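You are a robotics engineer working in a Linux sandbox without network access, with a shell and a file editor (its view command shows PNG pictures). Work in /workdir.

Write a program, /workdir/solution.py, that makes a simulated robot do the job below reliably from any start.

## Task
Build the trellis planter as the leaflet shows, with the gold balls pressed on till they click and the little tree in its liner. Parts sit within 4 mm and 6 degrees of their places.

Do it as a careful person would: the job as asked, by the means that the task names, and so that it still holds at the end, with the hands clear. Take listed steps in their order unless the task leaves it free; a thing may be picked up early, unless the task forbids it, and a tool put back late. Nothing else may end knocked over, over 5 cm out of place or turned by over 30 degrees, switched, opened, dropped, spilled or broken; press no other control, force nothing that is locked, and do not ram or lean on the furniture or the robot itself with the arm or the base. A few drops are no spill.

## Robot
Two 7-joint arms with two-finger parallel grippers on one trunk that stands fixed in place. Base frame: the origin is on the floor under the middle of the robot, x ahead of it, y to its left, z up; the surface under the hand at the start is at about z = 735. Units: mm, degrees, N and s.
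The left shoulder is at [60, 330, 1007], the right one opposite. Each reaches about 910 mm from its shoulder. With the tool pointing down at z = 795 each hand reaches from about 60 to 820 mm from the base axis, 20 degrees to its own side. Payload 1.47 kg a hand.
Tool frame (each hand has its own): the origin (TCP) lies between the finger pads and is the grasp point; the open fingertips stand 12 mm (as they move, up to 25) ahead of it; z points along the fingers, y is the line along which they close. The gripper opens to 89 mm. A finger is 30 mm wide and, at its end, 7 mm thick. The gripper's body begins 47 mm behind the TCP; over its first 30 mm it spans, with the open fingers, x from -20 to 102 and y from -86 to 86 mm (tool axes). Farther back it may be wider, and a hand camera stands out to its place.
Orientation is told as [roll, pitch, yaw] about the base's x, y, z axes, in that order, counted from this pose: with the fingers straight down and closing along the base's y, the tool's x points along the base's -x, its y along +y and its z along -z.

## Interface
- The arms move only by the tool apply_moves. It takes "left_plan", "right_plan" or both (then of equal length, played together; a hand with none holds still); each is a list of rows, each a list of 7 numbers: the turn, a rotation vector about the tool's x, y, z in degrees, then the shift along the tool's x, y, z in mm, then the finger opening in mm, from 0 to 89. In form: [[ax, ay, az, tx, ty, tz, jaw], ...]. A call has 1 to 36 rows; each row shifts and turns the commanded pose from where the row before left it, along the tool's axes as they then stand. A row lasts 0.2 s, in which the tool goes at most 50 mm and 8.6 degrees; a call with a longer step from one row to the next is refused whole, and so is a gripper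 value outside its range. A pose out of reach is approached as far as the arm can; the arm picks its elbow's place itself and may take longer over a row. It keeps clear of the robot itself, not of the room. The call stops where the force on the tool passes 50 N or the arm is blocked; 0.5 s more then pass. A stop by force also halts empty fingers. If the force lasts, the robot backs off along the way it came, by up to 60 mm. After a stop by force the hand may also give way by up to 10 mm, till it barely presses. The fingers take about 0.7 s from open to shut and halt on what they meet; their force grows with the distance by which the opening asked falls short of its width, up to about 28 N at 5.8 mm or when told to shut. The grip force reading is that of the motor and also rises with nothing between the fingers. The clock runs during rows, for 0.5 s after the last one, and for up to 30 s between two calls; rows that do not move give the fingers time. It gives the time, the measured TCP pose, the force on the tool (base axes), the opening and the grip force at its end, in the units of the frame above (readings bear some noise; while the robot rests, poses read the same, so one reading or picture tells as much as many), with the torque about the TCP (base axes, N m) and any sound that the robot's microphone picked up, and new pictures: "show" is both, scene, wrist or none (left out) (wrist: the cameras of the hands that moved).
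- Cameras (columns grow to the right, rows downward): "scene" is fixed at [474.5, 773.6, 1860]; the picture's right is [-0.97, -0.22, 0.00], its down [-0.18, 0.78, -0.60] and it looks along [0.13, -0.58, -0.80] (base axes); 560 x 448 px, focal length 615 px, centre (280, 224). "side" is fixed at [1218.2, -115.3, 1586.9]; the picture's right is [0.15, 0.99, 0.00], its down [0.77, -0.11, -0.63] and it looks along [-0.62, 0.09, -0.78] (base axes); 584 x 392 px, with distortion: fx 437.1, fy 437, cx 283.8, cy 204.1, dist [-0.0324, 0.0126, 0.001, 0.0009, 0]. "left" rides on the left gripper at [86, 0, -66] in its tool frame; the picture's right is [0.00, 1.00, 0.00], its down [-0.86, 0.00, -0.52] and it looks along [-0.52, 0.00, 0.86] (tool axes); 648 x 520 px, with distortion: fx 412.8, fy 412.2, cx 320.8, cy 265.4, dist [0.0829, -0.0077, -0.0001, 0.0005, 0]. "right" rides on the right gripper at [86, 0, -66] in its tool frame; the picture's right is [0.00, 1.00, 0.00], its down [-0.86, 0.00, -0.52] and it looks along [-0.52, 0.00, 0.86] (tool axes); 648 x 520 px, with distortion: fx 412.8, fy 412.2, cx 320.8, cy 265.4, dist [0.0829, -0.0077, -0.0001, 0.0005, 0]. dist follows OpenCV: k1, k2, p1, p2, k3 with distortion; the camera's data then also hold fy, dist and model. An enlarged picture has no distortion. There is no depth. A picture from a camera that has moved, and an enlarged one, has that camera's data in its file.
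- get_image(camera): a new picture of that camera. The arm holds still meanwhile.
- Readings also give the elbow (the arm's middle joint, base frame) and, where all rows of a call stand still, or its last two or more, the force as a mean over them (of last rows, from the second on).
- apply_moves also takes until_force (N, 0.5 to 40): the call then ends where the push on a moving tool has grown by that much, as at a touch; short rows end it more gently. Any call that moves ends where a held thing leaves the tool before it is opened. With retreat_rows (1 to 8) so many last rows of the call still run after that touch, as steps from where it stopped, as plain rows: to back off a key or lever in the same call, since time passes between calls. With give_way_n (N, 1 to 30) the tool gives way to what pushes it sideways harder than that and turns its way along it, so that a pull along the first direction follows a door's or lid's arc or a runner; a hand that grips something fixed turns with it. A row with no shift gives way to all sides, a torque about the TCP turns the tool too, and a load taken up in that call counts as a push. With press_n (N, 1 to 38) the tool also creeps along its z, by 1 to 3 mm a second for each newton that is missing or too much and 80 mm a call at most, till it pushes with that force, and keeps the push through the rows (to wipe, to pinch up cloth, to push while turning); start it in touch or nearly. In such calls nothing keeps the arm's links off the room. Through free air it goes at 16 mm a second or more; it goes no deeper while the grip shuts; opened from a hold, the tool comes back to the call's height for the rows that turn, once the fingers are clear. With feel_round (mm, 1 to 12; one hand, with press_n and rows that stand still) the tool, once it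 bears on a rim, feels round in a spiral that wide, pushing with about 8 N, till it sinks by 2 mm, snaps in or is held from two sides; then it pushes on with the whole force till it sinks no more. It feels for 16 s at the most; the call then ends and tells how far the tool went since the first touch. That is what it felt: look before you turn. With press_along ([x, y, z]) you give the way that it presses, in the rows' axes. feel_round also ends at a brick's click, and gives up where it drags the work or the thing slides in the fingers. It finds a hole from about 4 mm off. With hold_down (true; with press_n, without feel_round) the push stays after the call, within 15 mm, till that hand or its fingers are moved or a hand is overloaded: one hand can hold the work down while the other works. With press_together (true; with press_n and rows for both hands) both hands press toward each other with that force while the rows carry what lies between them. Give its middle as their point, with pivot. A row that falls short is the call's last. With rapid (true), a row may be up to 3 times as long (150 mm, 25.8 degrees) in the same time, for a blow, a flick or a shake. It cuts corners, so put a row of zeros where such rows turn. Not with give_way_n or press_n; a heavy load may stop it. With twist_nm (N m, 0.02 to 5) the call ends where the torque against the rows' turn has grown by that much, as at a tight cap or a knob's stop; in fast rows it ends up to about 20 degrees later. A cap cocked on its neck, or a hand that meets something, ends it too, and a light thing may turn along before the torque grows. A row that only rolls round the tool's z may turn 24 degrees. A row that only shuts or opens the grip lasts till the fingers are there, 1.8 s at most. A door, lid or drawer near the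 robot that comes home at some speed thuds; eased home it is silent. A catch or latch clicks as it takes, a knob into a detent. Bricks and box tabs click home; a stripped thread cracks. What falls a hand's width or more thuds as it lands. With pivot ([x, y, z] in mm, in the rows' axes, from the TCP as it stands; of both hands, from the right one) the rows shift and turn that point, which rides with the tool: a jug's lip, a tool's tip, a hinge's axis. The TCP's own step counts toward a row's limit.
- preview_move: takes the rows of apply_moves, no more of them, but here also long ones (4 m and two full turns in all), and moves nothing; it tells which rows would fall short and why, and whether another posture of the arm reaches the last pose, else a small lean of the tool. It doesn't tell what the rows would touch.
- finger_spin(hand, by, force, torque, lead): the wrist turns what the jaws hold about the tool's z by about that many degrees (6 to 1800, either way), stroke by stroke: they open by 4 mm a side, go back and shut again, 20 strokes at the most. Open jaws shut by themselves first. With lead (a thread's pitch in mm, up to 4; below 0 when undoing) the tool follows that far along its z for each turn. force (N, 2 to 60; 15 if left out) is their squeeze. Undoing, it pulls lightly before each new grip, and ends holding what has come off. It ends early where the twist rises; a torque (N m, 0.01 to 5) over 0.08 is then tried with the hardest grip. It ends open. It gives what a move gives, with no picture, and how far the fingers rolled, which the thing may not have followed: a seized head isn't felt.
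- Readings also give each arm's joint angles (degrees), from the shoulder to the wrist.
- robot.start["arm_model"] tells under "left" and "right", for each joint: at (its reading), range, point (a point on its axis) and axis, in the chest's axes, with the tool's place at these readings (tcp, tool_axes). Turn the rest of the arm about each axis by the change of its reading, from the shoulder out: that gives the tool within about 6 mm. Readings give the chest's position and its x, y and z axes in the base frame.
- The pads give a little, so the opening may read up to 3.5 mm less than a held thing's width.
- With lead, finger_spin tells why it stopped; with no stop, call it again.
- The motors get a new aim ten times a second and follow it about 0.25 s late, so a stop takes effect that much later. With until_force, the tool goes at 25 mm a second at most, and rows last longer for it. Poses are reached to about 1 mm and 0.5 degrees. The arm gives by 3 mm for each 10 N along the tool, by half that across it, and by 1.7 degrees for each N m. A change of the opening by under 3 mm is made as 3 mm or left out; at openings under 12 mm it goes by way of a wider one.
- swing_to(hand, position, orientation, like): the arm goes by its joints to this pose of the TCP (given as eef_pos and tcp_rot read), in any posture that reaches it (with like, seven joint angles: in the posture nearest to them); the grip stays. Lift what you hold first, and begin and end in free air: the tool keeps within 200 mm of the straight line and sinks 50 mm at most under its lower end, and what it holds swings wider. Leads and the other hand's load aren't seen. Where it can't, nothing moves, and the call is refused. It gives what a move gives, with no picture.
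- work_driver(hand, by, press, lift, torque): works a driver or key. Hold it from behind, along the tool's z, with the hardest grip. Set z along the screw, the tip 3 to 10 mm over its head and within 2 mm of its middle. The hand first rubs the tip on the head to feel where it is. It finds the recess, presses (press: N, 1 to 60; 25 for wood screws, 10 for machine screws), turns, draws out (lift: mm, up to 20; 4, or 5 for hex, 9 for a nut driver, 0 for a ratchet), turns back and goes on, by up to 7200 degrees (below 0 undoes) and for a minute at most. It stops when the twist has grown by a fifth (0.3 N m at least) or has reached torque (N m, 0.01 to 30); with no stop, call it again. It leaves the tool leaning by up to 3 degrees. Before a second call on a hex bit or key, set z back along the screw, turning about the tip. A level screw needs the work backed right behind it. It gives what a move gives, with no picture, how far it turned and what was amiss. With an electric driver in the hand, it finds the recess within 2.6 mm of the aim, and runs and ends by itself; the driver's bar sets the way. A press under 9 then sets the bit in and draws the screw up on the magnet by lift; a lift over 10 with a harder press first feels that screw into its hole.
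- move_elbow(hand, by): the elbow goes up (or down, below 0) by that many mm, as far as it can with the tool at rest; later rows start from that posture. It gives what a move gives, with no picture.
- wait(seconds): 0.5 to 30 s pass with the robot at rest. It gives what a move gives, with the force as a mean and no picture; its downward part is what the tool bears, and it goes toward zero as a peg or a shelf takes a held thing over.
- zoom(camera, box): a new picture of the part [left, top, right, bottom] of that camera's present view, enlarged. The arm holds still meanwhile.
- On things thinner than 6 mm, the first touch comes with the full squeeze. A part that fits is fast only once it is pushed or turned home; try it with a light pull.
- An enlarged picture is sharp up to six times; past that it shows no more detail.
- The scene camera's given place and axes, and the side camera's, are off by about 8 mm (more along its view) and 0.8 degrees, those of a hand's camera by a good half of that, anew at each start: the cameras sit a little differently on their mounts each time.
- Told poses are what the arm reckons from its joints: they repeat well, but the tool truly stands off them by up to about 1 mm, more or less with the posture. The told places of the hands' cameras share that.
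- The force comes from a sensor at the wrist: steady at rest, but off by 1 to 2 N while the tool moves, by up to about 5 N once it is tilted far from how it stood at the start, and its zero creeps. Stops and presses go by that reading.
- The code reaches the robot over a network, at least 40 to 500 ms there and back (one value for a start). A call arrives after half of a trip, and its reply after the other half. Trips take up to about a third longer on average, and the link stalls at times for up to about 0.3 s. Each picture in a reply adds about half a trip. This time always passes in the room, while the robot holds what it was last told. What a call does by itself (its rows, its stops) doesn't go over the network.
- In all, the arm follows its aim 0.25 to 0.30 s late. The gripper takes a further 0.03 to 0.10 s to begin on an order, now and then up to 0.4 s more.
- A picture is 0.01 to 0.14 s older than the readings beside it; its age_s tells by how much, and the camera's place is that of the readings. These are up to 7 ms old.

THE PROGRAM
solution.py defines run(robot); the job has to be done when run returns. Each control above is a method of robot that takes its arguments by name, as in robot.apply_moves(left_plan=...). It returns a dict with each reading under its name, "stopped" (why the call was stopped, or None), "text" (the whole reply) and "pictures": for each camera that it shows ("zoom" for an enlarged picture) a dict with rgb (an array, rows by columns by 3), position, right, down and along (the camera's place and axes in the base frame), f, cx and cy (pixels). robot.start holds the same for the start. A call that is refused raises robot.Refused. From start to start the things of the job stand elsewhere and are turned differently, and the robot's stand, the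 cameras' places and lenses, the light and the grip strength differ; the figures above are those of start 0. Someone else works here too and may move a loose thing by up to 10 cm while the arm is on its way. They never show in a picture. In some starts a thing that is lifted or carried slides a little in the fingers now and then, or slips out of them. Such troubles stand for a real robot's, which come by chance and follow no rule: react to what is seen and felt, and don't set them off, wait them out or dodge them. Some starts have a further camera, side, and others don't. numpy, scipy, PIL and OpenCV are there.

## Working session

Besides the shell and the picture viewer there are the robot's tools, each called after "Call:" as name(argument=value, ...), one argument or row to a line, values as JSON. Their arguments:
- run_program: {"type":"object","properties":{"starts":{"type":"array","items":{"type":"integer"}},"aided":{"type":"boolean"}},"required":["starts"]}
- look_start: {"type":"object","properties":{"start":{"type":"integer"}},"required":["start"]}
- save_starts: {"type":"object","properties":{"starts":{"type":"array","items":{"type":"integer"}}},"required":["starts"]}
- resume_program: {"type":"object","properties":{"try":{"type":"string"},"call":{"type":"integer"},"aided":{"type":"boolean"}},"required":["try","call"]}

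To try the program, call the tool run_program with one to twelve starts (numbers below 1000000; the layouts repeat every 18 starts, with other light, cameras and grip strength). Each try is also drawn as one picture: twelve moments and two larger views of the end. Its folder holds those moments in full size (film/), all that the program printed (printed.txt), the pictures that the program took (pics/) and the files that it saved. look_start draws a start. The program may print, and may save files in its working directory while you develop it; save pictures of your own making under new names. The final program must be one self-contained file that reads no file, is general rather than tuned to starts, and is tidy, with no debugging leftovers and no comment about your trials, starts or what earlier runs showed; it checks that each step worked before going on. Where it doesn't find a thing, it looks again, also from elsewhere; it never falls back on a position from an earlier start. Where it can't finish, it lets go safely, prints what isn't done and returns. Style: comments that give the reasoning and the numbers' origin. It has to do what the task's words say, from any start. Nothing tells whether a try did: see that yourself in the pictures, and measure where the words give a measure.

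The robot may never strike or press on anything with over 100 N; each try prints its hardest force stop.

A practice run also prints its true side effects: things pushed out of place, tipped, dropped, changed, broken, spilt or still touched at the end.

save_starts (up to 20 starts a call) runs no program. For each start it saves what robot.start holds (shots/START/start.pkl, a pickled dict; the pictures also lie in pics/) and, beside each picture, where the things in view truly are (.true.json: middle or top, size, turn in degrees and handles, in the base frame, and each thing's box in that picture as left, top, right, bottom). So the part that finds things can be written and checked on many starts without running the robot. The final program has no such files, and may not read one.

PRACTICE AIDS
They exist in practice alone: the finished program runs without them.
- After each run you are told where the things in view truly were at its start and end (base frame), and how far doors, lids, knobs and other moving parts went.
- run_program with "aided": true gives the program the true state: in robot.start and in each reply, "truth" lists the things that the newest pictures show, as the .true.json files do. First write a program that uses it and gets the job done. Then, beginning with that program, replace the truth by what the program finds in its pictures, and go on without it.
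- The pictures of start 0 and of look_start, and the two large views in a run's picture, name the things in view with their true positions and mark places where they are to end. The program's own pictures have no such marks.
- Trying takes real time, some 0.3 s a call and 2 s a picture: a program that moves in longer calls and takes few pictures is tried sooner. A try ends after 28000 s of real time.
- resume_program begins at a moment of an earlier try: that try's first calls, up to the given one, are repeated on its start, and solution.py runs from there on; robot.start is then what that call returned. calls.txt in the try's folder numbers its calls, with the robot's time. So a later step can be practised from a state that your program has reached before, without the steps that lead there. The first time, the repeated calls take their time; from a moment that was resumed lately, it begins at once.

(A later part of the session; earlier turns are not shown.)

```bash
cd /workdir; cat src/50_vision.py src/60_find.py
```

```text
# --------------------------------------------------------------------------
# Seeing: a part's known edges are laid over the pictures and moved till they fit
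# --------------------------------------------------------------------------

def line(a, b, spacing=3.0):
    """Samples (point, direction) along a straight edge, off its very ends."""
    a, b = np.array(a, float), np.array(b, float)
    count = max(int(length(b - a) / spacing), 2)
    return np.c_[np.linspace(a, b, count + 2)[1:-1], np.tile(unit(b - a), (count, 1))]


def ring(middle, radius, count, normal=UP):
    u = unit(np.cross(normal, (0.6, 0.8, 0.01)))
    v = np.cross(normal, u)
    a = np.linspace(0, 2 * np.pi, count, endpoint=False)[:, None]
    return np.c_[middle + radius * (np.cos(a) * u + np.sin(a) * v), np.cos(a) * v - np.sin(a) * u]


def flanks(eye, low, high, spacing):
    """The two outlines of a cone between the circles low and high, each (radius, z)."""
    radius_at_eye = low[0] + (high[0] - low[0]) * (eye[2] - low[1]) / (high[1] - low[1])
    if abs(radius_at_eye) >= length(eye[:2]):
        return np.zeros((0, 6))
    aside = np.degrees(np.arccos(radius_at_eye / length(eye[:2])))
    ends = [(radius, 0, z) for radius, z in (low, high)]
    return np.vstack([line(*carry(spin(heading(eye) + a), ends), spacing) for a in (aside, -aside)])


def horizon(eye, radius, height, count):
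    """The outline of a sphere on the part's axis."""
    toward = eye - height * UP
    share = radius / length(toward)
    return ring(height * UP + toward * share ** 2, radius * np.sqrt(1 - share ** 2), count,
                unit(toward))


def repeated(edges, angles=(0, 90, 180, 270)):
    edges = np.vstack(edges)
    return np.vstack([np.c_[carry(spin(a), edges[:, :3]), carry(spin(a), edges[:, 3:])]
                      for a in angles])


def side(half, z, spacing):
    """One side of a level square round the axis."""
    return line((half, -half, z), (half, half, z), spacing)


GROOVE_HALF, CORE_HALF, TENON_HALF, PIN_RADIUS, FRAME = 3.0, 6.0, 6.7, 3.5, 9.0
CREASES = {
    "board": repeated([line((*BOARD_HALF, 0), (s * BOARD_HALF[0], -s * BOARD_HALF[1], 0), 12)
                       for s in (-1, 1)], (0, 180)),
    "base": repeated([side(BASE_HALF, 0, 5),
                      repeated([side(SOCKET_HALF, 0, 3)]) + [CORNER, CORNER, 0, 0, 0, 0]]),
    "post": repeated(
        [line((POST_HALF, y, TENON), (POST_HALF, y, POST_TOP - 4), 6)
         for y in (-GROOVE_HALF, GROOVE_HALF, POST_HALF)]
        + [line((POST_HALF, s * 4.5, z), (POST_HALF, s * POST_HALF, z), 1.5)
           for s in (-1, 1) for z in (TENON, POST_TOP)]
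        + [line((CORE_HALF, -4, POST_TOP), (CORE_HALF, 4, POST_TOP), 2), side(TENON_HALF, 1.4, 2),
           line((TENON_HALF, TENON_HALF, 1), (TENON_HALF, TENON_HALF, TENON), 3)]),
    "panel": repeated(
        [line((-half, PANEL_FACE, z), (half, PANEL_FACE, z), 5) for half, z in (
            (PANEL_HALF, 0), (PANEL_HALF, PANEL_TOP),
            (PANEL_HALF - FRAME, FRAME - 1), (PANEL_HALF - FRAME, PANEL_TOP - FRAME + 1))]
        + [line((s * x, PANEL_FACE, z), (s * x, PANEL_FACE, PANEL_TOP - z), 5)
           for s in (-1, 1) for x, z in ((PANEL_HALF, 0), (PANEL_HALF - FRAME, FRAME))]
        # Seen edge on, only these short edges tell how far along its own plane it is.
        + [line((x, -1.7, z), (x, 1.7, z), 0.5) for x, z in (
            (PANEL_HALF, 0), (PANEL_HALF, PANEL_TOP))], (0, 180)),
    "rim": repeated([side(half, z, 4) for half in (RIM_HALF, RIM_INNER) for z in (0, RIM_THICK)]
                    + [ring((CORNER, CORNER, RIM_THICK), 4.3, 16)]),
    "ball": ring((0, 0, 0), NECK_RADIUS, 30),
    "liner": np.vstack([ring((0, 0, LINER_TOP - 0.5), LINER_RADIUS - lip, 60) for lip in (0, 1.6)]
                       + [ring((0, 0, 0), LINER_FOOT, 48)]),
    "tree": np.vstack([ring((0, 0, POT_TOP), POT_RADIUS, 60), ring((0, 0, 0), POT_RADIUS - 2, 48)]),
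}
# What hides edges: finer than SOLIDS where that covers grooves or a taper.
OPAQUE = {
    **SOLIDS,
    "post": [box((0, 0, POST_TOP / 2), (CORE_HALF, CORE_HALF, POST_TOP / 2)),
             drum(PIN_RADIUS, POST_TOP, PIN_TOP - 2)]
    + [box((6.75 * a, 6.75 * b, TENON + WALL_TOP / 2), (3.75, 3.75, WALL_TOP / 2))
       for a in (-1, 1) for b in (-1, 1)],
    "liner": [drum(radius, low, LINER_TOP - 0.5)
              for radius, low in ((LINER_FOOT, 0), (LINER_RADIUS, LINER_TOP - 2.5))],
    "ball": [globe(BALL_RADIUS - 0.1, BALL_MIDDLE + 0.7), drum(NECK_RADIUS, 0, 12)],
    "tree": [drum(POT_RADIUS - 2, 0, POT_TOP + 3), drum(POT_RADIUS, POT_TOP - 2, POT_TOP),
             *SOLIDS["tree"][1:]],
}


def edges_of(kind, eye):
    """Edge samples in the part's frame: its creases, and its round outlines as seen from eye."""
    found = [CREASES[kind]]
    if kind == "post":
        found += [flanks(eye, (PIN_RADIUS, POST_TOP), (PIN_RADIUS, PIN_TOP - 4), 2),
                  flanks(eye, (PIN_RADIUS, PIN_TOP - 4), (1.5, PIN_TOP), 1.5)]
    elif kind == "ball":    # it is faceted, and runs into its neck as a cone
        outline = horizon(eye, BALL_RADIUS - 0.1, BALL_MIDDLE + 0.7, 48)
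        found += [flanks(eye, (NECK_RADIUS, 0), (NECK_RADIUS - 0.1, 11), 1.5),
                  outline[outline[:, 2] > 14]]
    elif kind == "liner":
        found += [flanks(eye, (LINER_FOOT, 0), (LINER_RADIUS, LINER_TOP), 5)]
    elif kind == "tree":
        found += [flanks(eye, (POT_RADIUS - 2, 0), (POT_RADIUS, POT_TOP), 5),
                  flanks(eye, (TRUNK_RADIUS, POT_TOP + 15), (TRUNK_RADIUS, POT_TOP + 69), 5),
                  horizon(eye, CROWN_RADIUS, CROWN_MIDDLE, 36)]
    return np.vstack(found)


def hidden(points, eye, solids, margin):
    """Which points the solids, grown by margin, hide from the eye."""
    rays = eye - points + 1e-9
    out = np.zeros(len(points), bool)
    for shape, middle, half in solids:
        start, half = points - middle, half + margin
        enter, leave = np.zeros(len(points)), np.ones(len(points))
        round_axes = {"box": 0, "drum": 2, "globe": 3}[shape]
        if round_axes:
            s, r = start[:, :round_axes], rays[:, :round_axes]
            a, b = (r * r).sum(1), (s * r).sum(1)
            root = np.sqrt(np.maximum(b * b - a * ((s * s).sum(1) - half[0] ** 2), 0))
            enter, leave = np.maximum(enter, (-b - root) / a), np.minimum(leave, (-b + root) / a)
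        for axis in range(round_axes - 3, 0):
            hits = (np.array([[-1], [1]]) * half[axis] - start[:, axis]) / rays[:, axis]
            enter, leave = np.maximum(enter, hits.min(0)), np.minimum(leave, hits.max(0))
        out |= enter < leave
    return out


def finger_solids(opening):
    tip, y = fingertip(opening), opening / 2
    return [box((0, s * (y + out), tip - back), half) for s in (-1, 1) for out, back, half in (
        (3.5, 19, (16, 3.5, 19)), (8, 25, (10, 7, 14)), (14, 55, (15, 12, 21)))]


def ramp(value, low, high):
    return np.clip((value - low) / (high - low), 0, 1).astype(np.float32)


def sample(image, pixels):
    """The image's values at pixels, an array of shape (rows, columns, 2); zero outside."""
    return cv2.remap(image, pixels.astype(np.float32), None, cv2.INTER_LINEAR)


def agreement(grain, pixels, normals):
    """1 where a strong edge runs square to the normal, -1 where it runs along it."""
    grain, nx, ny = sample(grain, pixels), normals[..., 0], normals[..., 1]
    return grain[..., 0] * (nx * nx - ny * ny) + grain[..., 1] * 2 * nx * ny


class View:
    """A picture from a hand camera, with where that hand stood."""

    def __init__(self, picture, arm):
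        self.arm, self.told = arm, shifted(arm.tool, -arm.bias)
        self.fingers = finger_solids(arm.width)
        self.screens = []       # what else is in the way, as (pose, solids)
        self.focal = np.array([picture["f"], picture.get("fy", picture["f"])])
        self.centre = np.array([picture["cx"], picture["cy"]]) - 0.5
        self.distortion = picture.get("dist", np.zeros(5))
        rgb = picture["rgb"].astype(np.float32)
        self.size = np.array(rgb.shape[1::-1])
        self.tone = 16 * np.sqrt(rgb + 8)       # evens out the contrast in light and shade

        # Which way edges run, as a doubled angle, so that light-dark equals dark-light.
        smooth = cv2.GaussianBlur(self.tone, (0, 0), 0.9)
        gx, gy = (cv2.Sobel(smooth, -1, *order, scale=1 / 8) for order in ((1, 0), (0, 1)))
        xx, yy, xy = (gx * gx).sum(2), (gy * gy).sum(2), (gx * gy).sum(2)
        self.grain = np.dstack([xx - yy, 2 * xy]) / (xx + yy + 16)[..., None]

        # Colours by channel ratios, which hold in any light. Each ramp lies between the
        # part's ratio and that of board or table.
        red, green, blue = np.log(cv2.GaussianBlur(rgb, (0, 0), 1.2) + 4).transpose(2, 0, 1)
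        greenish = ramp(green - red + 0.2 * (green - blue), 0.0, 0.08) * ramp(green - blue, 0.06, 0.14)
        self.colours = {
            "green": greenish,
            "sage": greenish * ramp(red - blue, 0.55, 0.4),
            "gold": ramp(red - blue, 0.8, 1.1) * ramp(red - green, 0.05, 0.15),
            "zinc": ramp(red - blue, 0.3, 0.12) * ramp(green - blue, 0.22, 0.12) * ramp(green, 5.2, 4.8)}

    @property
    def tool(self):
        return shifted(self.told, self.arm.bias)

    @property
    def pose(self):
        return self.tool @ self.arm.camera

    def project(self, points, camera=None):
        """Pixels of points in the base frame; far outside for what is out of the lens's field."""
        q = carry(inverse(self.pose if camera is None else camera), points)
        x, y = (np.clip(q[..., i] / np.maximum(q[..., 2], 1e-3), -2, 2) for i in (0, 1))
        k1, k2, p1, p2, k3 = self.distortion
        r = x * x + y * y
        bulge = 1 + r * (k1 + r * (k2 + r * k3))
        return self.centre + self.focal * np.stack(
            [x * bulge + 2 * p1 * x * y + p2 * (r + 2 * x * x),
             y * bulge + 2 * p2 * x * y + p1 * (r + 2 * y * y)], -1)

    def sees(self, points):
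        """Which points are in the picture and not behind the robot."""
        pixels = self.project(points)
        seen = ((pixels > 4) & (pixels < self.size - 5)).all(1)
        for T, solids in [(self.tool, self.fingers)] + self.screens:
            back = inverse(T)
            seen &= ~hidden(carry(back, points), carry(back, self.pose[:3, 3]), solids, 0.8)
        return seen

    def mind(self, arm):
        """Note that the other arm, as it stands now, is in the picture."""
        body = arm_spheres(arm, [arm.tool], arm.width)[1][0]
        self.screens = [(arm.tool, finger_solids(arm.width)),
                        (pose(), [("globe", sphere[:3], sphere[3:]) for sphere in body])]

    def visible_edges(self, kind, T, others):
        eye = self.pose[:3, 3]
        own_eye = carry(inverse(T), eye)
        edges = edges_of(kind, own_eye)
        edges = edges[~hidden(edges[:, :3], own_eye, OPAQUE[kind], -0.3)]
        points = carry(T, edges[:, :3])
        keep = self.sees(points)
        for other in others:
            back = inverse(other.pose)
            keep &= ~hidden(carry(back, points), carry(back, eye), OPAQUE[other.kind], -0.3)
        return edges[keep]

    def trace(self, edges, poses):
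        """Pixels and unit normals of edge samples, for one pose or a stack of them."""
        turn = np.swapaxes(poses[..., :3, :3], -1, -2)
        points = edges[:, :3] @ turn + poses[..., None, :3, 3]
        pixels = self.project(points)
        along = unit(self.project(points + 0.2 * edges[:, 3:] @ turn) - pixels)
        return pixels, along[..., ::-1] * [1, -1]

    def nearest_edges(self, pixels, normals, reach):
        """Along each normal, the offset of the best colour step nearby, and whether there is one."""
        steps = np.arange(-reach - 2, reach + 2.1, 0.5)
        across = pixels[:, None] + steps[:, None] * normals[:, None]
        along = (normals[:, ::-1] * [1, -1])[:, None]
        profile = sum(sample(self.tone, np.clip(across + k * along, 0, self.size - 1))
                      for k in (-1.2, 0, 1.2)) / 3
        slope = 2 * np.linalg.norm(
            ndimage.gaussian_filter1d(profile, 1.5, axis=1, order=1, mode="nearest"), axis=2)
        before, here, after = slope[:, :-2], slope[:, 1:-1], slope[:, 2:]
        merit = ((here >= before) & (here > after)) * np.sqrt(here) * np.exp(-(steps[1:-1] / reach) ** 2)
        best = np.arange(len(pixels)), merit.argmax(1)
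        curve = np.minimum(before[best] - 2 * here[best] + after[best], -1e-6)
        offsets = steps[1:-1][best[1]] + 0.25 * (before[best] - after[best]) / curve
        found = (merit[best] > 0) & (here[best] > 2.5)      # noise alone stays under this
        found &= agreement(self.grain, (pixels + offsets[:, None] * normals)[None], normals)[0] > 0.15
        return np.where(found, offsets, 0), found


class Match:
    """Finds a thing's pose in some views, starting from a guess.

    Changes of pose are six numbers: a shift along and a turn about the axes of frame.
    """

    def __init__(self, views, kind, guess, others=(), frame=None):
        self.views, self.kind, self.guess, self.others = views, kind, guess, others
        self.frame = pose(guess[:3, 3]) if frame is None else frame
        self.change = np.zeros(6)
        self.quality = 0.0      # the share of its visible edges that the pictures confirm
        self.count = 0          # how many edge samples are in view

    def posed(self, changes):
        changes = np.atleast_2d(changes)
        moves = np.tile(np.eye(4), (len(changes), 1, 1))
        moves[:, :3, :3] = Rotation.from_rotvec(changes[:, 3:], degrees=True).as_matrix()
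        moves[:, :3, 3] = changes[:, :3]
        return self.frame @ moves @ (inverse(self.frame) @ self.guess)

    @property
    def pose(self):
        return self.posed(self.change)[0]

    def in_sight(self):
        pairs = [(view, view.visible_edges(self.kind, self.pose, self.others)) for view in self.views]
        self.count = sum(len(edges) for _, edges in pairs)
        return [(view, edges) for view, edges in pairs if len(edges)]

    def scan(self, span, step):
        """Try a grid of changes, out to span in each of the six, and keep the best."""
        step = np.broadcast_to(step, 6)
        axes = [np.arange(-int(s / d), int(s / d) + 1) * d for s, d in zip(span, step)]
        changes = self.change + np.array(list(itertools.product(*axes)))
        poses, total = self.posed(changes), np.zeros(len(changes))
        for view, edges in self.in_sight():
            pixels, normals = view.trace(edges, poses)
            spacing = step[0] * view.focal[0] / length((view.pose - self.pose)[:3, 3])
            grain = cv2.GaussianBlur(view.grain, (0, 0), max(0.4 * spacing, 0.5))
            total += agreement(grain, pixels, normals).sum(1)
        if self.count:
            # Where the pictures leave a direction open, stay with the guess.
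            far = (((changes - self.change) / np.maximum(span, 1)) ** 2).sum(1)
            self.change = changes[(total / self.count - 0.02 * far).argmax()]
        return self

    def refine(self, spread, reaches=(5, 3, 2, 2)):
        """Robust least squares on the edges' offsets; spread is how far off the guess may be."""
        prior = 1 / np.maximum(spread, 1e-3) ** 2
        for reach in reaches:
            poses = self.posed(self.change + np.vstack([np.zeros(6), 0.01 * np.eye(6)]))
            slopes, offsets = [np.zeros((0, 6))], [np.zeros(0)]
            for view, edges in self.in_sight():
                pixels, normals = view.trace(edges, poses)
                offset, found = view.nearest_edges(pixels[0], normals[0], reach)
                slopes.append(((pixels[1:] - pixels[0]) * normals[0]).sum(2).T[found] / 0.01)
                offsets.append(offset[found])
            J, offsets, step = np.vstack(slopes), np.concatenate(offsets), np.zeros(6)
            for scale in np.maximum(0.6 * reach * 0.7 ** np.arange(7), 0.6):
                weights = 1 / (1 + ((offsets - J @ step) / scale) ** 2)
                step = np.linalg.solve(J.T @ (J * weights[:, None]) + np.diag(prior),
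                                       J.T @ (weights * offsets) - prior * self.change)
            self.change = self.change + step
            self.quality = (np.abs(offsets - J @ step) < 1.2).sum() / max(self.count, 20)
        return self


# --------------------------------------------------------------------------
# Finding things on the table
# --------------------------------------------------------------------------

CELL = 2.5
FIELD = np.stack(np.meshgrid(np.arange(420, 1000, CELL), np.arange(-740, 740, CELL),
                             indexing="ij"), -1)       # all of the table that the arms can reach
COLOUR = {"ball": "gold", "liner": "zinc", "tree": "green"}     # the rest is painted sage


def lying(tilt, middle, height):
    return pose((0, 0, height), (tilt, 0, 0)) @ pose((0, 0, -middle))


# How each kind can rest: its pose over the support, the height of a telling cross-section,
# and the turn about the vertical after which it looks the same.
RESTS = {
    "base": [(pose((0, 0, BASE_THICK)), BASE_THICK - 1, 90)],
    "tree": [(pose(), POT_TOP - 10, 1), (lying(89, 80, POT_RADIUS), POT_RADIUS, 360)],
    "liner": [(pose(), LINER_TOP - 2, 1), (lying(89, 60, LINER_RADIUS - 1), LINER_RADIUS, 360)],
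    "rim": [(pose((0, 0, 14)), 20, 90), (pose(), 7, 90)],     # on its rack, or off it
    "panel": [(pose(), PANEL_TOP - 4, 180)],
    "post": [(pose(), POST_TOP - 12, 90), (lying(90, 66, POST_HALF), POST_HALF, 360)],
    "ball": [(pose(), BALL_MIDDLE, 1), (lying(79, BALL_MIDDLE, BALL_RADIUS), BALL_RADIUS, 360)],
}


def at_height(plane, z):
    return np.dstack([plane, np.full(plane.shape[:2], z)])


def colour_slice(views, colour, z):
    """For each cell of the table at height z: how much of the colour the views show there.

    Only what really is at that height shows in all of them at the same cell.
    """
    total = count = 0
    for view in views:
        image = view.colours[colour]
        seen = sample(np.dstack([image, np.ones_like(image)]), view.project(at_height(FIELD, z)))
        total, count = total + seen[..., 0], count + seen[..., 1]
    return (total / np.maximum(count, 2)) ** 2


def candidates(bench, views, kind, support, rest, height, period):
    """Rough poses where the colour has the shape of the part's cross-section, the best first."""
    patch = np.stack(np.meshgrid(*[np.arange(-60, 61) * CELL] * 2, indexing="ij"), -1)
    colours = colour_slice(views, COLOUR.get(kind, "sage"), support + height)
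    yaws, scores = np.arange(0, period, 10), []
    for yaw in yaws:
        inside = Thing(kind, spin(yaw) @ rest).distance(at_height(patch, height)) < 0.3
        around = ndimage.binary_dilation(inside, iterations=5) & ~inside
        scores.append(cv2.filter2D(colours, -1, inside / inside.sum() - around / around.sum()))
    best = np.max(scores, 0)
    peaks = zip(*np.nonzero((best == ndimage.maximum_filter(best, 15)) & (best > 0.1)
                            & (FIELD[..., 0] > bench.front)))
    for i, j in sorted(peaks, key=lambda cell: -best[cell]):
        yaw = yaws[np.argmax([score[i, j] for score in scores])]
        T = pose((*FIELD[i, j], support), (0, 0, yaw)) @ rest
        if not bench.occupied(kind, T):
            yield T, best[i, j]


def locate(bench, views, kind, guess):
    """The fit of a thing that is known to within about 10 mm and 10 degrees."""
    middle = middle_of(kind, guess)
    match = Match([view for view in views if view.sees(middle[None])[0]], kind, guess,
                  list(bench.things), pose(middle))
    # A panel's height is left alone: its frame would fit almost as well 8 mm higher.
    match.scan((6, 6, 10 * (kind != "panel"), 0, 0, 6), (2, 2, 5, 1, 1, 6))
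    if kind == "ball":      # only its small neck tells which way it lies
        match.scan((1.5, 1.5, 0, 0, 0, 60), (1.5, 1.5, 1, 1, 1, 10))
    return match.refine((8, 8, 8, 1, 1, 8), (6, 4, 3, 2, 2))


def find(bench, views, kind, count, support):
    """Add up to count things of a kind, resting at about that height, to the bench."""
    rated = []
    for way in RESTS[kind]:
        for guess, score in itertools.islice(candidates(bench, views, kind, support, *way), count + 4):
            guess = shifted(guess, UP * (bench.support(middle_of(kind, guess)) - support))
            match = locate(bench, views, kind, guess)
            middle = middle_of(kind, match.pose)
            # A lying ball looks much like a standing one, but its middle is 9 mm lower.
            afloat = middle[2] - middle_of(kind, way[0])[2] - bench.support(middle)
            rated.append((match.quality - 0.2 * (kind == "ball" and abs(afloat) > 4.5), match.pose, score, match.count))
    found = []
    for quality, T, score, n in sorted(rated, key=lambda pair: -pair[0]):
        ok = quality > 0.55 and len(found) < count and not bench.occupied(kind, T)
        DEBUG(kind, ok, quality, T, score, n)
        if ok:
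            found.append(bench.add(kind, T))
    return found


def DEBUG(*a): pass


def calibrate(arm, views, guess):
    """Find how the camera really sits on the hand, from views of the base. Returns the base's pose.

    The told mount is several mm off, and the sockets leave half a millimetre.
    """
    marks = np.array([(k * x, k * y, 0) for x, y in CORNERS for k in (0.8, BASE_HALF / CORNER)])
    seen = []
    for view in views:
        if view.sees(carry(guess, marks)).mean() > 0.7:
            match = Match([view], "base", guess).scan((21, 21, 12, 0, 0, 0), (3, 3, 6, 1, 1, 1))
            if match.refine((20, 20, 20, 2, 2, 5), (10, 6, 3, 2, 2)).quality > 0.7:
                seen.append((view, view.project(carry(match.pose, marks))))
    if len(seen) < 2:
        raise Trouble(f"the {arm.name} hand did not see enough of the base")

    def unpack(x):
        return CAMERA @ pose(x[:3], x[3:6]), levelled(guess) @ pose(x[6:9], (0, 0, x[9]))

    def misfit(x):
        camera, base = unpack(x)
        errors = [(view.project(carry(base, marks), view.tool @ camera) - pixels).ravel()
                  for view, pixels in seen]
        # The last terms hold what the views leave open near the told mount.
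        return np.concatenate(errors + [x[:3] / 8, x[3:6]])

    result = optimize.least_squares(misfit, np.zeros(10))
    DEBUG("cal", len(seen), result)
    arm.camera, base = unpack(result.x)
    return base
```

```bash
cd /workdir; cat src/70_job.py; cat dev/hooks.py
```

```text
# --------------------------------------------------------------------------
# The job
# --------------------------------------------------------------------------

STANDOFF = 70.0     # the hand looks at a part, and leaves it, from this far
# Where to aim next if a part lands beside its hole, in units of the hole's play.
SEARCH = [(0, 0), (0, 0), (1, 0), (-1, 0), (0, 1), (0, -1), (1, 1), (-1, -1), (1, -1), (-1, 1)]
PLAY = {"post": 1.0, "panel": 1.5, "rim": 2.0, "ball": 1.5, "liner": 3.0, "tree": 2.5}
SHIFTS = (0, 90, -60)   # the table is looked over from other places each time
MISHAPS = 5             # so many are made good in one step of the leaflet


def in_place(kind, T, goal):
    """Within the task's 4 mm and 6 degrees, less what the cameras may be off."""
    return (length(middle_of(kind, T) - middle_of(kind, goal)) < 3.2 + (kind == "ball")
            and angle(T[:3, 2], goal[:3, 2]) < 5)


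class Builder:
    def __init__(self, robot):
        readings = dict(robot.start)
        self.robot = robot
        self.arms = [Arm(robot, name, readings) for name in ("left", "right")]
        self.bench = Bench()
        self.carrying = None        # the plan whose part is in a hand

    @property
    def planner(self):
        return Planner(self.bench, self.arms)

    # ---- Getting to know the table

    def overview(self, arm, shift=0.0):
        """Pictures of this arm's half of the table, from above the tallest part."""
        arm.jaw, views = WIDE_OPEN, []
        for x, y in ((500, 450), (500, 270), (500, 90), (770, 90), (770, 270), (770, 450)):
            x, y = x + shift * np.sign(670 - x) / 2, (y + shift) * arm.side
            goal = arm.within_reach(camera_at((x, y, 1180), 180, 31 + (670 - x) / 8))
            arm.travel(arm.sweep(arm.tool, goal))
            views.append(arm.look())
        arm.travel(arm.sweep(arm.tool, arm.rest))
        return views

    def views_of_base(self, arm):
        """Pictures of the base with the hand turned and tilted, which tell the camera's mount."""
        views = []
        for turn, tilt, away in ((0, 45, 350), (90, 0, 360), (90, 31, 325), (160, 15, 325)):
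            goal = camera_at(self.bench.base.position, 180 - arm.side * turn, tilt)
            goal = arm.within_reach(shifted(goal, -away * (goal @ CAMERA)[:3, 2]))
            arm.travel(arm.sweep(arm.tool, goal))
            views.append(arm.look())
        arm.travel(arm.sweep(arm.tool, arm.rest))
        return views

    def prepare(self):
        """Find the base, calibrate both cameras on it, then find all parts."""
        bench = self.bench
        for arm in self.arms:
            arm.get_ready()
        for shift in SHIFTS:
            halves = [self.overview(arm, shift) for arm in self.arms]
            # Till they are calibrated the two cameras disagree, so each searches alone.
            if any(find(bench, half, "base", 1, bench.table + BOARD_THICK) for half in halves):
                break
        else:
            raise Trouble("the base is nowhere to be seen")
        base = bench.base = bench.all("base")[0]
        seen = []
        for arm, half in zip(self.arms, halves):
            # At rest, a hand watches the planter from the side and out of the other's way.
            offset = np.array([-300, 400 * arm.side, 330])
            arm.rest = camera_at(base.position + offset, heading(-offset), -35)
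            seen.append(calibrate(arm, half + self.views_of_base(arm), base.pose))
        base.pose = shifted(turned(seen[0], turn_between(*seen) / 2, seen[0][:3, 3]),
                            (seen[1] - seen[0])[:3, 3] / 2)
        for arm, T in zip(self.arms, seen):
            arm.bias = base.position - T[:3, 3]

        views = halves[0] + halves[1]
        board = Match(views, "board", pose(base.position - BASE_THICK * UP), [base])
        board.scan((120, 120, 0, 0, 0, 0), 4).refine((5, 5, 0, 0, 0, 2))
        bench.add("board", board.pose)
        bench.table = board.pose[2, 3] - BOARD_THICK
        bench.front = board.pose[0, 3] - BOARD_HALF[0] - 35
        self.take_stock(views)
        for kind in ("post", "panel", "rim"):
            for thing in bench.all(kind):
                bench.add(f"{kind} rack", thing.pose if kind == "panel" else pose(thing.position))

    def take_stock(self, views):
        """Find all parts that are not accounted for, on table or board, else on the base."""
        bench = self.bench
        for support in (bench.table + 7, bench.base.position[2]):
            for kind in (kind for kind in RESTS if kind in SEATS):
                missing = len(SEATS[kind]) - len(bench.all(kind))
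                if missing:
                    find(bench, views, kind, missing, support)

    def follow_base(self, views):
        """Check where the base is. If it was moved, what is built on it went along."""
        bench, base = self.bench, self.bench.base
        rough = candidates(Bench(), views, "base", base.position[2] - BASE_THICK, *RESTS["base"][0])
        for T in itertools.chain([base.pose], (T for T, _ in itertools.islice(rough, 3))):
            turn = wrapped(heading(T[:3, 0]) - heading(base.pose[:3, 0]), 90)
            guess = shifted(base.pose @ spin(turn), (T - base.pose)[:3, 3])
            built = [Thing(thing.kind, guess @ thing.seat) for thing in bench.built()]
            match = Match(views, "base", guess, built).scan((8, 8, 0, 0, 0, 6), 2)
            if match.refine((5, 5, 0, 0, 0, 3)).quality > 0.55:
                NOTE("base", match.quality, match.change)
                # A smaller change is within the error of these far views.
                if np.abs(carry(match.pose - base.pose, [(x, y, 0) for x, y in CORNERS])).max() > 3.5:
                    base.pose = match.pose
                    for thing in bench.built():
                        thing.pose = base.pose @ thing.seat
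                return

    def survey(self, kind, shift):
        """Look the whole table over. A part of this kind may also have landed in a seat."""
        bench = self.bench
        views = [view for arm in self.arms for view in self.overview(arm, shift)]
        bench.things = bench.others(*(thing for kind in SEATS for thing in bench.loose(kind)))
        self.follow_base(views)
        for seat in bench.free_seats(kind):
            goal = bench.base.pose @ seat
            match = locate(bench, views, kind, goal)
            DEBUG("seat " + kind, match.quality > 0.6, match.quality, match.pose, 0, match.count)
            if match.quality > 0.6:
                bench.add(kind, match.pose).seat = seat if in_place(kind, match.pose, goal) else None
        self.take_stock(views)

    # ---- Looking at the work

    def park(self, arm):
        if length((arm.tool - arm.rest)[:3, 3]) > 5:
            arm.travel(self.bench.route(arm, arm.rest))
        if arm.jaw < WIDE_OPEN:
            arm.set_jaw(WIDE_OPEN)

    def make_way(self, arm):
        """Bring the other arm to its rest, and return it."""
        other = next(other for other in self.arms if other is not arm)
        self.park(other)
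        return other

    def both_views(self, arm, thing, T):
        """What the working hand and the resting hand see of the thing at T."""
        bench, base, watcher = self.bench, self.bench.base, self.make_way(arm)
        points = np.vstack([carry(T, part_spheres(thing.kind)[:, :3]),
                            carry(base.pose, [(x, y, 0) for x, y in CORNERS])])
        around = np.vstack([points + step for step in 35 * np.vstack([np.eye(3), -np.eye(3)])])
        views = [arm.look(), watcher.look(around)]
        views[1].mind(arm)
        # Half a metre away, the resting arm's small errors count: line its picture up on the base.
        match = Match(views[1:], "base", base.pose, bench.others(base, thing))
        match.scan((5, 5, 0, 0, 0, 0), 1).refine((3, 3, 1, 0, 0, 0.2))
        NOTE("watch", match, views[1])
        if match.quality > 0.5:
            views[1].told = base.pose @ inverse(match.pose) @ views[1].told
        elif match.quality < 0.35 and match.count > 45:
            raise Trouble("the base is no longer where it was")
        return views

    def gauge(self, plan):
        """Measure how the part sits in the hand. Returns the correction, in mm plus degrees."""
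        arm, kind = plan.arm, plan.thing.kind
        self.check_grip(plan)
        views = self.both_views(arm, plan.thing, arm.tool @ plan.held)
        guess = arm.tool @ plan.held
        # With y along the closing line: between flat pads a part slides in x and, mostly, in z,
        # and turns about y. Only a ball can roll about x as well.
        frame = pose(carry(guess, plan.grip.point), (0, 0, heading(arm.tool[:3, 1]) - 90))
        usual = (4.5, 1.5, 21, 0, 4, 0), (1.5, 1.5, 1.5, 1, 2, 1)
        wide = (((6, 0, 18, 24, 24, 0), (3, 1, 3, 6, 6, 1)) if kind == "ball"
                else ((12, 0, 21, 0, 45, 0), 3))
        matches = []
        for span, step in (usual, wide):
            match = Match(views, kind, guess, self.bench.others(plan.thing), frame)
            matches.append(match.scan(span, step).refine((3, 2, 8, 3, 4, 2)))
            NOTE("gauge", match, views)
            if match.quality > 0.58:
                break
        match = max(matches, key=lambda match: match.quality - 0.002 * length(match.change))
        if match.quality < 0.4:
            raise Trouble(f"the {kind} is not to be seen in the hand")
        plan.held = inverse(arm.tool) @ match.pose
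        return length((match.pose - guess)[:3, 3]) + angle(match.pose[:3, 2], guess[:3, 2])

    def check_grip(self, plan):
        # The pads give by up to 3.5 mm, and the crown is lumpy.
        slack = 12 if plan.grip.width > 40 else min(4, 0.7 * plan.grip.width)
        if not -slack < plan.arm.width - plan.grip.width < slack + 3:
            raise Slipped(f"the fingers read {plan.arm.width} mm, which is no {plan.thing.kind}")

    # ---- Handling a part

    def take(self, plan):
        """Look at the part from close by, grip it and lift it."""
        arm, thing, bench = plan.arm, plan.thing, self.bench
        self.make_way(arm)
        arm.jaw = plan.grip.opening
        arm.travel(bench.route(arm, arm.within_reach(shifted(plan.pick, plan.way_in * STANDOFF))))
        view = arm.look()
        match = Match([view], thing.kind, thing.pose, bench.others(thing),
                      pose(carry(thing.pose, plan.grip.point)))
        match.scan((6, 6, 0, 0, 0, 0), 1.5).refine((3, 3, 0.2, 0.2, 0.2, 5))
        NOTE("pre", match, [view])
        if match.quality < 0.42:
            raise Trouble(f"the {thing.kind} is no longer where it was")
        thing.pose = match.pose
        arm.travel([shifted(plan.pick, plan.way_in * 48)])
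        if thing.kind == "rim" and plan.nudged:
            self.slide_over(plan)
        arm.go(plan.pick, step=5, until_force=6)
        if length((plan.pick - arm.tool)[:3, 3]) > 3:
            raise Trouble(f"the fingers met something on their way to the {thing.kind}")
        arm.set_jaw(0)
        self.check_grip(plan)
        self.carrying = plan
        arm.travel(plan.lift, step=12 if thing.lies else 6)
        self.check_grip(plan)

    def slide_over(self, plan):
        """Pinch the rim with the very fingertips, and slide it till they can get past its rack."""
        arm = plan.arm
        lowest = carry(plan.pick, [(x, 0, fingertip(plan.grip.width)) for x in (-15, 15)])[:, 2].min()
        up = UP * (plan.thing.position[2] + 2.5 - lowest)
        pinch = shifted(plan.thing.pose @ plan.grip.pose, up)
        arm.follow([shifted(pinch, 15 * plan.way_in), pinch], step=5, until_force=6)
        arm.set_jaw(0)
        self.check_grip(plan)
        arm.go(shifted(plan.pick, up), step=3)
        arm.set_jaw(plan.grip.opening)

    def above(self, plan, height, aside=(0, 0), turn=(0, 0, 0)):
        """The tool's pose with the part this far above its goal."""
        return plan.goal @ pose((*aside, height), turn) @ inverse(plan.held)

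    def gap(self, plan):
        """How far the part still is above its goal."""
        return (plan.arm.tool @ plan.held - plan.goal)[2, 3]

    def line_up(self, plan):
        """Bring the part over its goal, till the pictures show it where it is thought to be."""
        arm = plan.arm
        for _ in range(3):
            if arm.strain(self.above(plan, plan.entry)) == np.inf:      # it has turned in the hand
                self.planner.choose_turn(plan, plan.goal)
            hover = arm.within_reach(self.above(plan, plan.entry + HOVER))
            arm.travel(self.bench.route(arm, hover, (plan.thing, plan.held)))
            if self.gauge(plan) < 5:
                return

    def enter(self, plan, aside):
        """Lower the part gently into the mouth of its seat. Tells whether it went in."""
        arm, mouth = plan.arm, plan.entry
        if plan.thing.kind == "panel" and mouth:
            # The grooves leave 1 mm a side. Tipped by 4 degrees, one corner dips in well inside
            # its groove and is slid home; that leaves all the play to the other corner.
            path = [self.above(plan, mouth + height, aside + (x, 0), (0, tip, 0))
                    for x, height, tip in ((-2, 12, 4), (-2, 7, 4), (-2, 0.5, 4), (1.3, 0, 4),
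                                           (1.3, -7, 4), (0, -14, 0))]
        else:
            path = [self.above(plan, mouth + height, aside) for height in (8, 3, -7)]
        # Two short steps down, each mending the last one's miss, take up the joints' slack.
        for T in path[:2]:
            arm.go(T, step=4, until_force=4)
        arm.follow(path[2:], step=1.2, until_force=4)
        return self.gap(plan) < mouth - 5 - 5 * (plan.thing.kind == "panel")

    def lower(self, plan):
        """Lower the part till it bears. Tells whether that is at its goal."""
        arm = plan.arm
        for force in (4, 9):        # the second is for a part that only rubs
            if self.gap(plan) > 12:
                arm.go(self.above(plan, 7), step=5, until_force=force + 1)
            if self.gap(plan) < 12:
                arm.go(self.above(plan, -6), step=1.5, until_force=force)
            # A ball first rests on its catch, 2 mm up.
            if self.gap(plan) < 2.5 + 2 * (plan.thing.kind == "ball"):
                return self.gap(plan) > -4.5        # else it has met nothing
        return False

    def insert(self, plan):
        arm, kind = plan.arm, plan.thing.kind
        for step in SEARCH:
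            self.line_up(plan)
            entered = not plan.entry or self.enter(plan, PLAY[kind] * np.array(step))
            NOTE("entered", entered, self.gap(plan))
            if entered and self.lower(plan):
                NOTE("lowered", True, self.gap(plan))
                return
            arm.go(shifted(arm.tool, UP * (plan.entry + HOVER - self.gap(plan))), step=6)
        raise Trouble(f"the {kind} does not go in")

    def press_home(self, ball):
        """Press a ball down with the shut fingertips. In a grip it would slide at about 20 N."""
        arm, top = self.planner.pressing_pose(ball)
        self.make_way(arm)
        arm.set_jaw(0)
        arm.travel(self.bench.route(arm, shifted(top, 12 * UP)))
        for force in (28, 38):      # push fits take up to 24 N
            arm.heard = ""
            # The arm gives 0.7 mm for each newton, so the aim lies well below the ball's top.
            arm.go(shifted(top, -force * UP), step=1.6, until_force=force)
            NOTE("press", arm.heard, (arm.tool - top)[:3, 3])
            ball.clicked = "snap" in arm.heard or "click" in arm.heard
            arm.travel([shifted(top, 12 * UP)], step=6)
            if ball.clicked:
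                return
        # It may have clicked earlier. On its catch it would stand 2 mm proud.
        match = self.sighting(arm, ball, self.bench.base.pose @ ball.seat)
        ball.clicked = match.quality > 0.4 and match.change[2] < 1.2
        if not ball.clicked:
            raise Trouble("a ball does not click")

    def let_go(self, plan):
        arm = plan.arm
        arm.set_jaw(plan.grip.release)
        self.carrying = None
        arm.travel([shifted(arm.tool, plan.way_out * 40),
                    arm.within_reach(shifted(arm.tool, plan.way_out * STANDOFF))], step=12)

    def sighting(self, arm, thing, T):
        """The fit, in both hands' pictures, of a thing that should be at T."""
        views = self.both_views(arm, thing, T)
        frame = shifted(T, middle_of(thing.kind, T) - T[:3, 3])
        match = Match(views, thing.kind, T, self.bench.others(thing), frame)
        along = 0 if thing.kind == "panel" else 3       # its grooves hide its ends, and hold them
        match.scan((along, 3, 6, 0, 0, 0), 1.5).refine((along, 3, 3, 1, 1, 3))
        NOTE("inspect", match, views)
        return match

    def move(self, plan):
        """Bring a part to its goal, and check in the pictures that it stays there."""
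        NOTE("plan", plan, None)
        thing = plan.thing
        self.take(plan)
        self.insert(plan)
        self.let_go(plan)
        match = self.sighting(plan.arm, thing, plan.goal)
        if match.quality < 0.4 or not in_place(thing.kind, match.pose, plan.goal):
            raise Trouble(f"the {thing.kind} is not where it was put")
        thing.pose = plan.goal if plan.entry else match.pose
        if plan.entry:
            thing.seat = inverse(self.bench.base.pose) @ plan.goal

    # ---- The whole

    def put_back(self, plan):
        """Lower the carried part to where it was taken from, and open the hand there."""
        arm = plan.arm
        arm.follow(self.bench.route(arm, plan.lift[-1], (plan.thing, plan.held)))
        arm.follow(plan.lift[::-1] + [plan.pick], step=3, until_force=5)

    def clear_hands(self):
        """Put back what is held, and draw both hands out to their rest."""
        plan, self.carrying = self.carrying, None
        if plan:
            try:
                self.check_grip(plan)
                self.put_back(plan)
            except Slipped:
                pass
        for arm in self.arms:
            if length((arm.tool - arm.rest)[:3, 3]) > 5:
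                if arm.jaw == 0:
                    arm.set_jaw(min(max(arm.width, 3) + 10, WIDE_OPEN))
                arm.go(arm.within_reach(arm.tool @ pose((0, 0, -40))), step=12)
            self.park(arm)

    def unpressed(self):
        return [ball for ball in self.bench.all("ball") if ball.seat is not None and not ball.clicked]

    def advance(self, kind):
        """Do the next thing that this step of the leaflet needs."""
        if self.unpressed():
            self.press_home(self.unpressed()[0])
        elif self.bench.loose(kind):
            self.move(self.planner.next_plan(kind))
        else:
            raise Trouble(f"no loose {kind} is to be seen")

    def fit_all(self, kind):
        """One step of the leaflet. After a mishap the table is looked over anew."""
        mishaps = 0
        for moves in itertools.count():
            if not self.bench.free_seats(kind) and not self.unpressed():
                return
            if moves > 3 * len(SEATS[kind]) + 2 * mishaps:      # stopover, seat and press for each
                raise Trouble(f"the work on the {kind} makes no headway")
            try:
                self.advance(kind)
            except Trouble as trouble:
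                NOTE("trouble", trouble, None)
                mishaps += 1
                if mishaps > MISHAPS:
                    raise
                print(f"Looking again, as {trouble}.")
                self.clear_hands()
                self.survey(kind, SHIFTS[(mishaps - 1) % len(SHIFTS)])

    def left_to_do(self):
        left = [f"{len(self.bench.free_seats(kind))} x {kind} not built in"
                for kind in SEATS if self.bench.free_seats(kind)]
        return left + ["a ball not pressed home"] * len(self.unpressed())


def NOTE(*a): pass


def run(robot):
    builder = Builder(robot)
    try:
        builder.prepare()
        for kind in SEATS:
            builder.fit_all(kind)
    except (Trouble, robot.Refused) as trouble:
        print(f"Stopping, as {trouble}.")
    try:
        builder.clear_hands()
    except (Trouble, robot.Refused) as trouble:
        print(f"The hands are not back at rest, as {trouble}.")
    left = builder.left_to_do()
    print(f"Not done: {', '.join(left)}." if left else "The planter is built.")


import pickle as _pk, time as _tm, traceback as _tb
np.set_printoptions(precision=1,suppress=True,linewidth=260)
_F=open('log.txt','w'); _T0=_tm.time()
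def _log(*a): print(*a,file=_F,flush=True)
class Spy:
    def __init__(s,robot):
        s.r=robot; s.start=robot.start; s.Refused=robot.Refused; s.n=0; s.truth=robot.start.get('truth') or []; s.time=0; s.prev=[]
    def __getattr__(s,name):
        def call(**kw):
            s.n+=1
            if s.n>1300 or _tm.time()-_T0>4200: raise SystemError('dev cap')
            try: o=getattr(s.r,name)(**kw)
            except s.r.Refused as e:
                _log(s.n,name,'REFUSED',e); raise
            if o.get('pictures'): s.prev=s.truth; s.truth=o.get('truth') or []
            h=kw.get('hand') or ('left' if 'left_plan' in kw else 'right' if 'right_plan' in kw else None)
            if h and 'time_s' in o:
                s.time=o['time_s']
                op=' '.join(f'{k[:5]}={v}' for k,v in kw.items() if k in('until_force','press_n','feel_round'))
                _log(str(s.n),name[:2],h[0],'%.0f'%o['time_s'],len(kw.get(h+'_plan',[])),op,*[str(x).replace(',','') for x in (o[h+'_eef_pos'],o[h+'_tcp_rot'],'F',o[h+'_contact_force'],'w',o[h+'_width'],o[h+'_finger_force'],'q',np.round(o[h+'_joint angles']).astype(int).tolist())],(o['stopped'] or '').replace("the force on the tool changed by as much as was asked; the commanded pose now lies on the row's line, as far along as the tool got",'TOUCH'),o.get('heard') or '')
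            elif o.get('heard'): _log(s.n,name,o['heard'])
            return o
        return call
_H={'post':68,'panel':49,'rim':4.5,'liner':60,'tree':108,'ball':16.5,'base':-11}
_vi=View.__init__
def _init(s,picture,arm):
    _vi(s,picture,arm); s.raw=picture; s.rd={k:v for k,v in arm.readings.items() if k.startswith(('left_','right_'))}; s.n=_S.n; s.truth=_S.truth
View.__init__=_init
def _pack(v): return dict(pic={**v.raw,'rgb':cv2.imencode('.jpg',v.raw['rgb'],[1,97,cv2.IMWRITE_JPEG_SAMPLING_FACTOR,cv2.IMWRITE_JPEG_SAMPLING_FACTOR_444])[1]},rd=v.rd,hand=v.arm.name,told=v.told,n=v.n,truth=v.truth)
def _save(tag,views,**kw):
    _pk.dump(dict(views=[_pack(v) for v in views],things=[(t.kind,t.pose,t.seat) for t in _B.bench.things],arms={a.name:(a.camera,a.bias) for a in _B.arms},**kw),open(f'{_S.n:04d}_{tag}.pkl','wb'))
def _vs(kind,T,views):
    c=carry(T,(0,0,_H[kind])); tr=[t for v in views for t in v.truth if kind in t['name']]
    if not tr: return ''
    t=min(tr,key=lambda t:length(t['centre']-c)); return 'vs %s tilt %.1f/%s'%(c-t['centre'],angle(T[:3,2],UP),t['tilt'])
def DEBUG(kind,ok,q,T=None,s=0,n=0):
    if kind=='cal': _log('CAL n',ok,'rms %.2f'%q.fun.std(),q.x[:3],q.x[3:6]*10)
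    elif ok or q>.5: _log('FIND',kind,ok,'q %.2f n %d s %.2f'%(q,n,s),T[:3,3],'tilt %.0f'%angle(T[:3,2],UP))
_ts=Builder.take_stock
def _take(s,views,*a):
    _save('stock',views); return _ts(s,views,*a)
Builder.take_stock=_take
_bi=Builder.__init__
def _binit(s,robot):
    global _B
    _B=s; _bi(s,robot)
Builder.__init__=_binit
def NOTE(tag,a=None,b=None):
    if tag=='plan': _log('PLAN',a.thing.kind,a.arm.name,a.thing.position,'tilt %.0f'%a.thing.tilt,'->',a.goal[:3,3],'grip',a.grip.tilt,'cost %.1f'%a.cost,'nudged'*a.nudged)
    elif tag=='watch': _log('  watch q %.2f n %d'%(a.quality,a.count),a.change[:3])
    elif isinstance(a,Match):
        _log(' ',tag.upper(),a.kind,'q %.2f n %d'%(a.quality,a.count),a.change,_vs(a.kind,a.pose,b))
        _save(tag+'_'+a.kind,b,kind=a.kind,guess=a.guess,frame=a.frame,pose=a.pose,others=[(t.kind,t.pose) for t in a.others])
    elif tag=='trouble': _log('TROUBLE',_S.n,a); print('   at call',_S.n)
    else: _log(' ',tag.upper(),a,np.round(b,1) if b is not None else '')
_run=run
def run(robot):
    global _S
    _S=Spy(robot)
    try: _run(_S)
    except Exception as e:
        _log(_tb.format_exc()); print('CRASH',repr(e)[:150])
```

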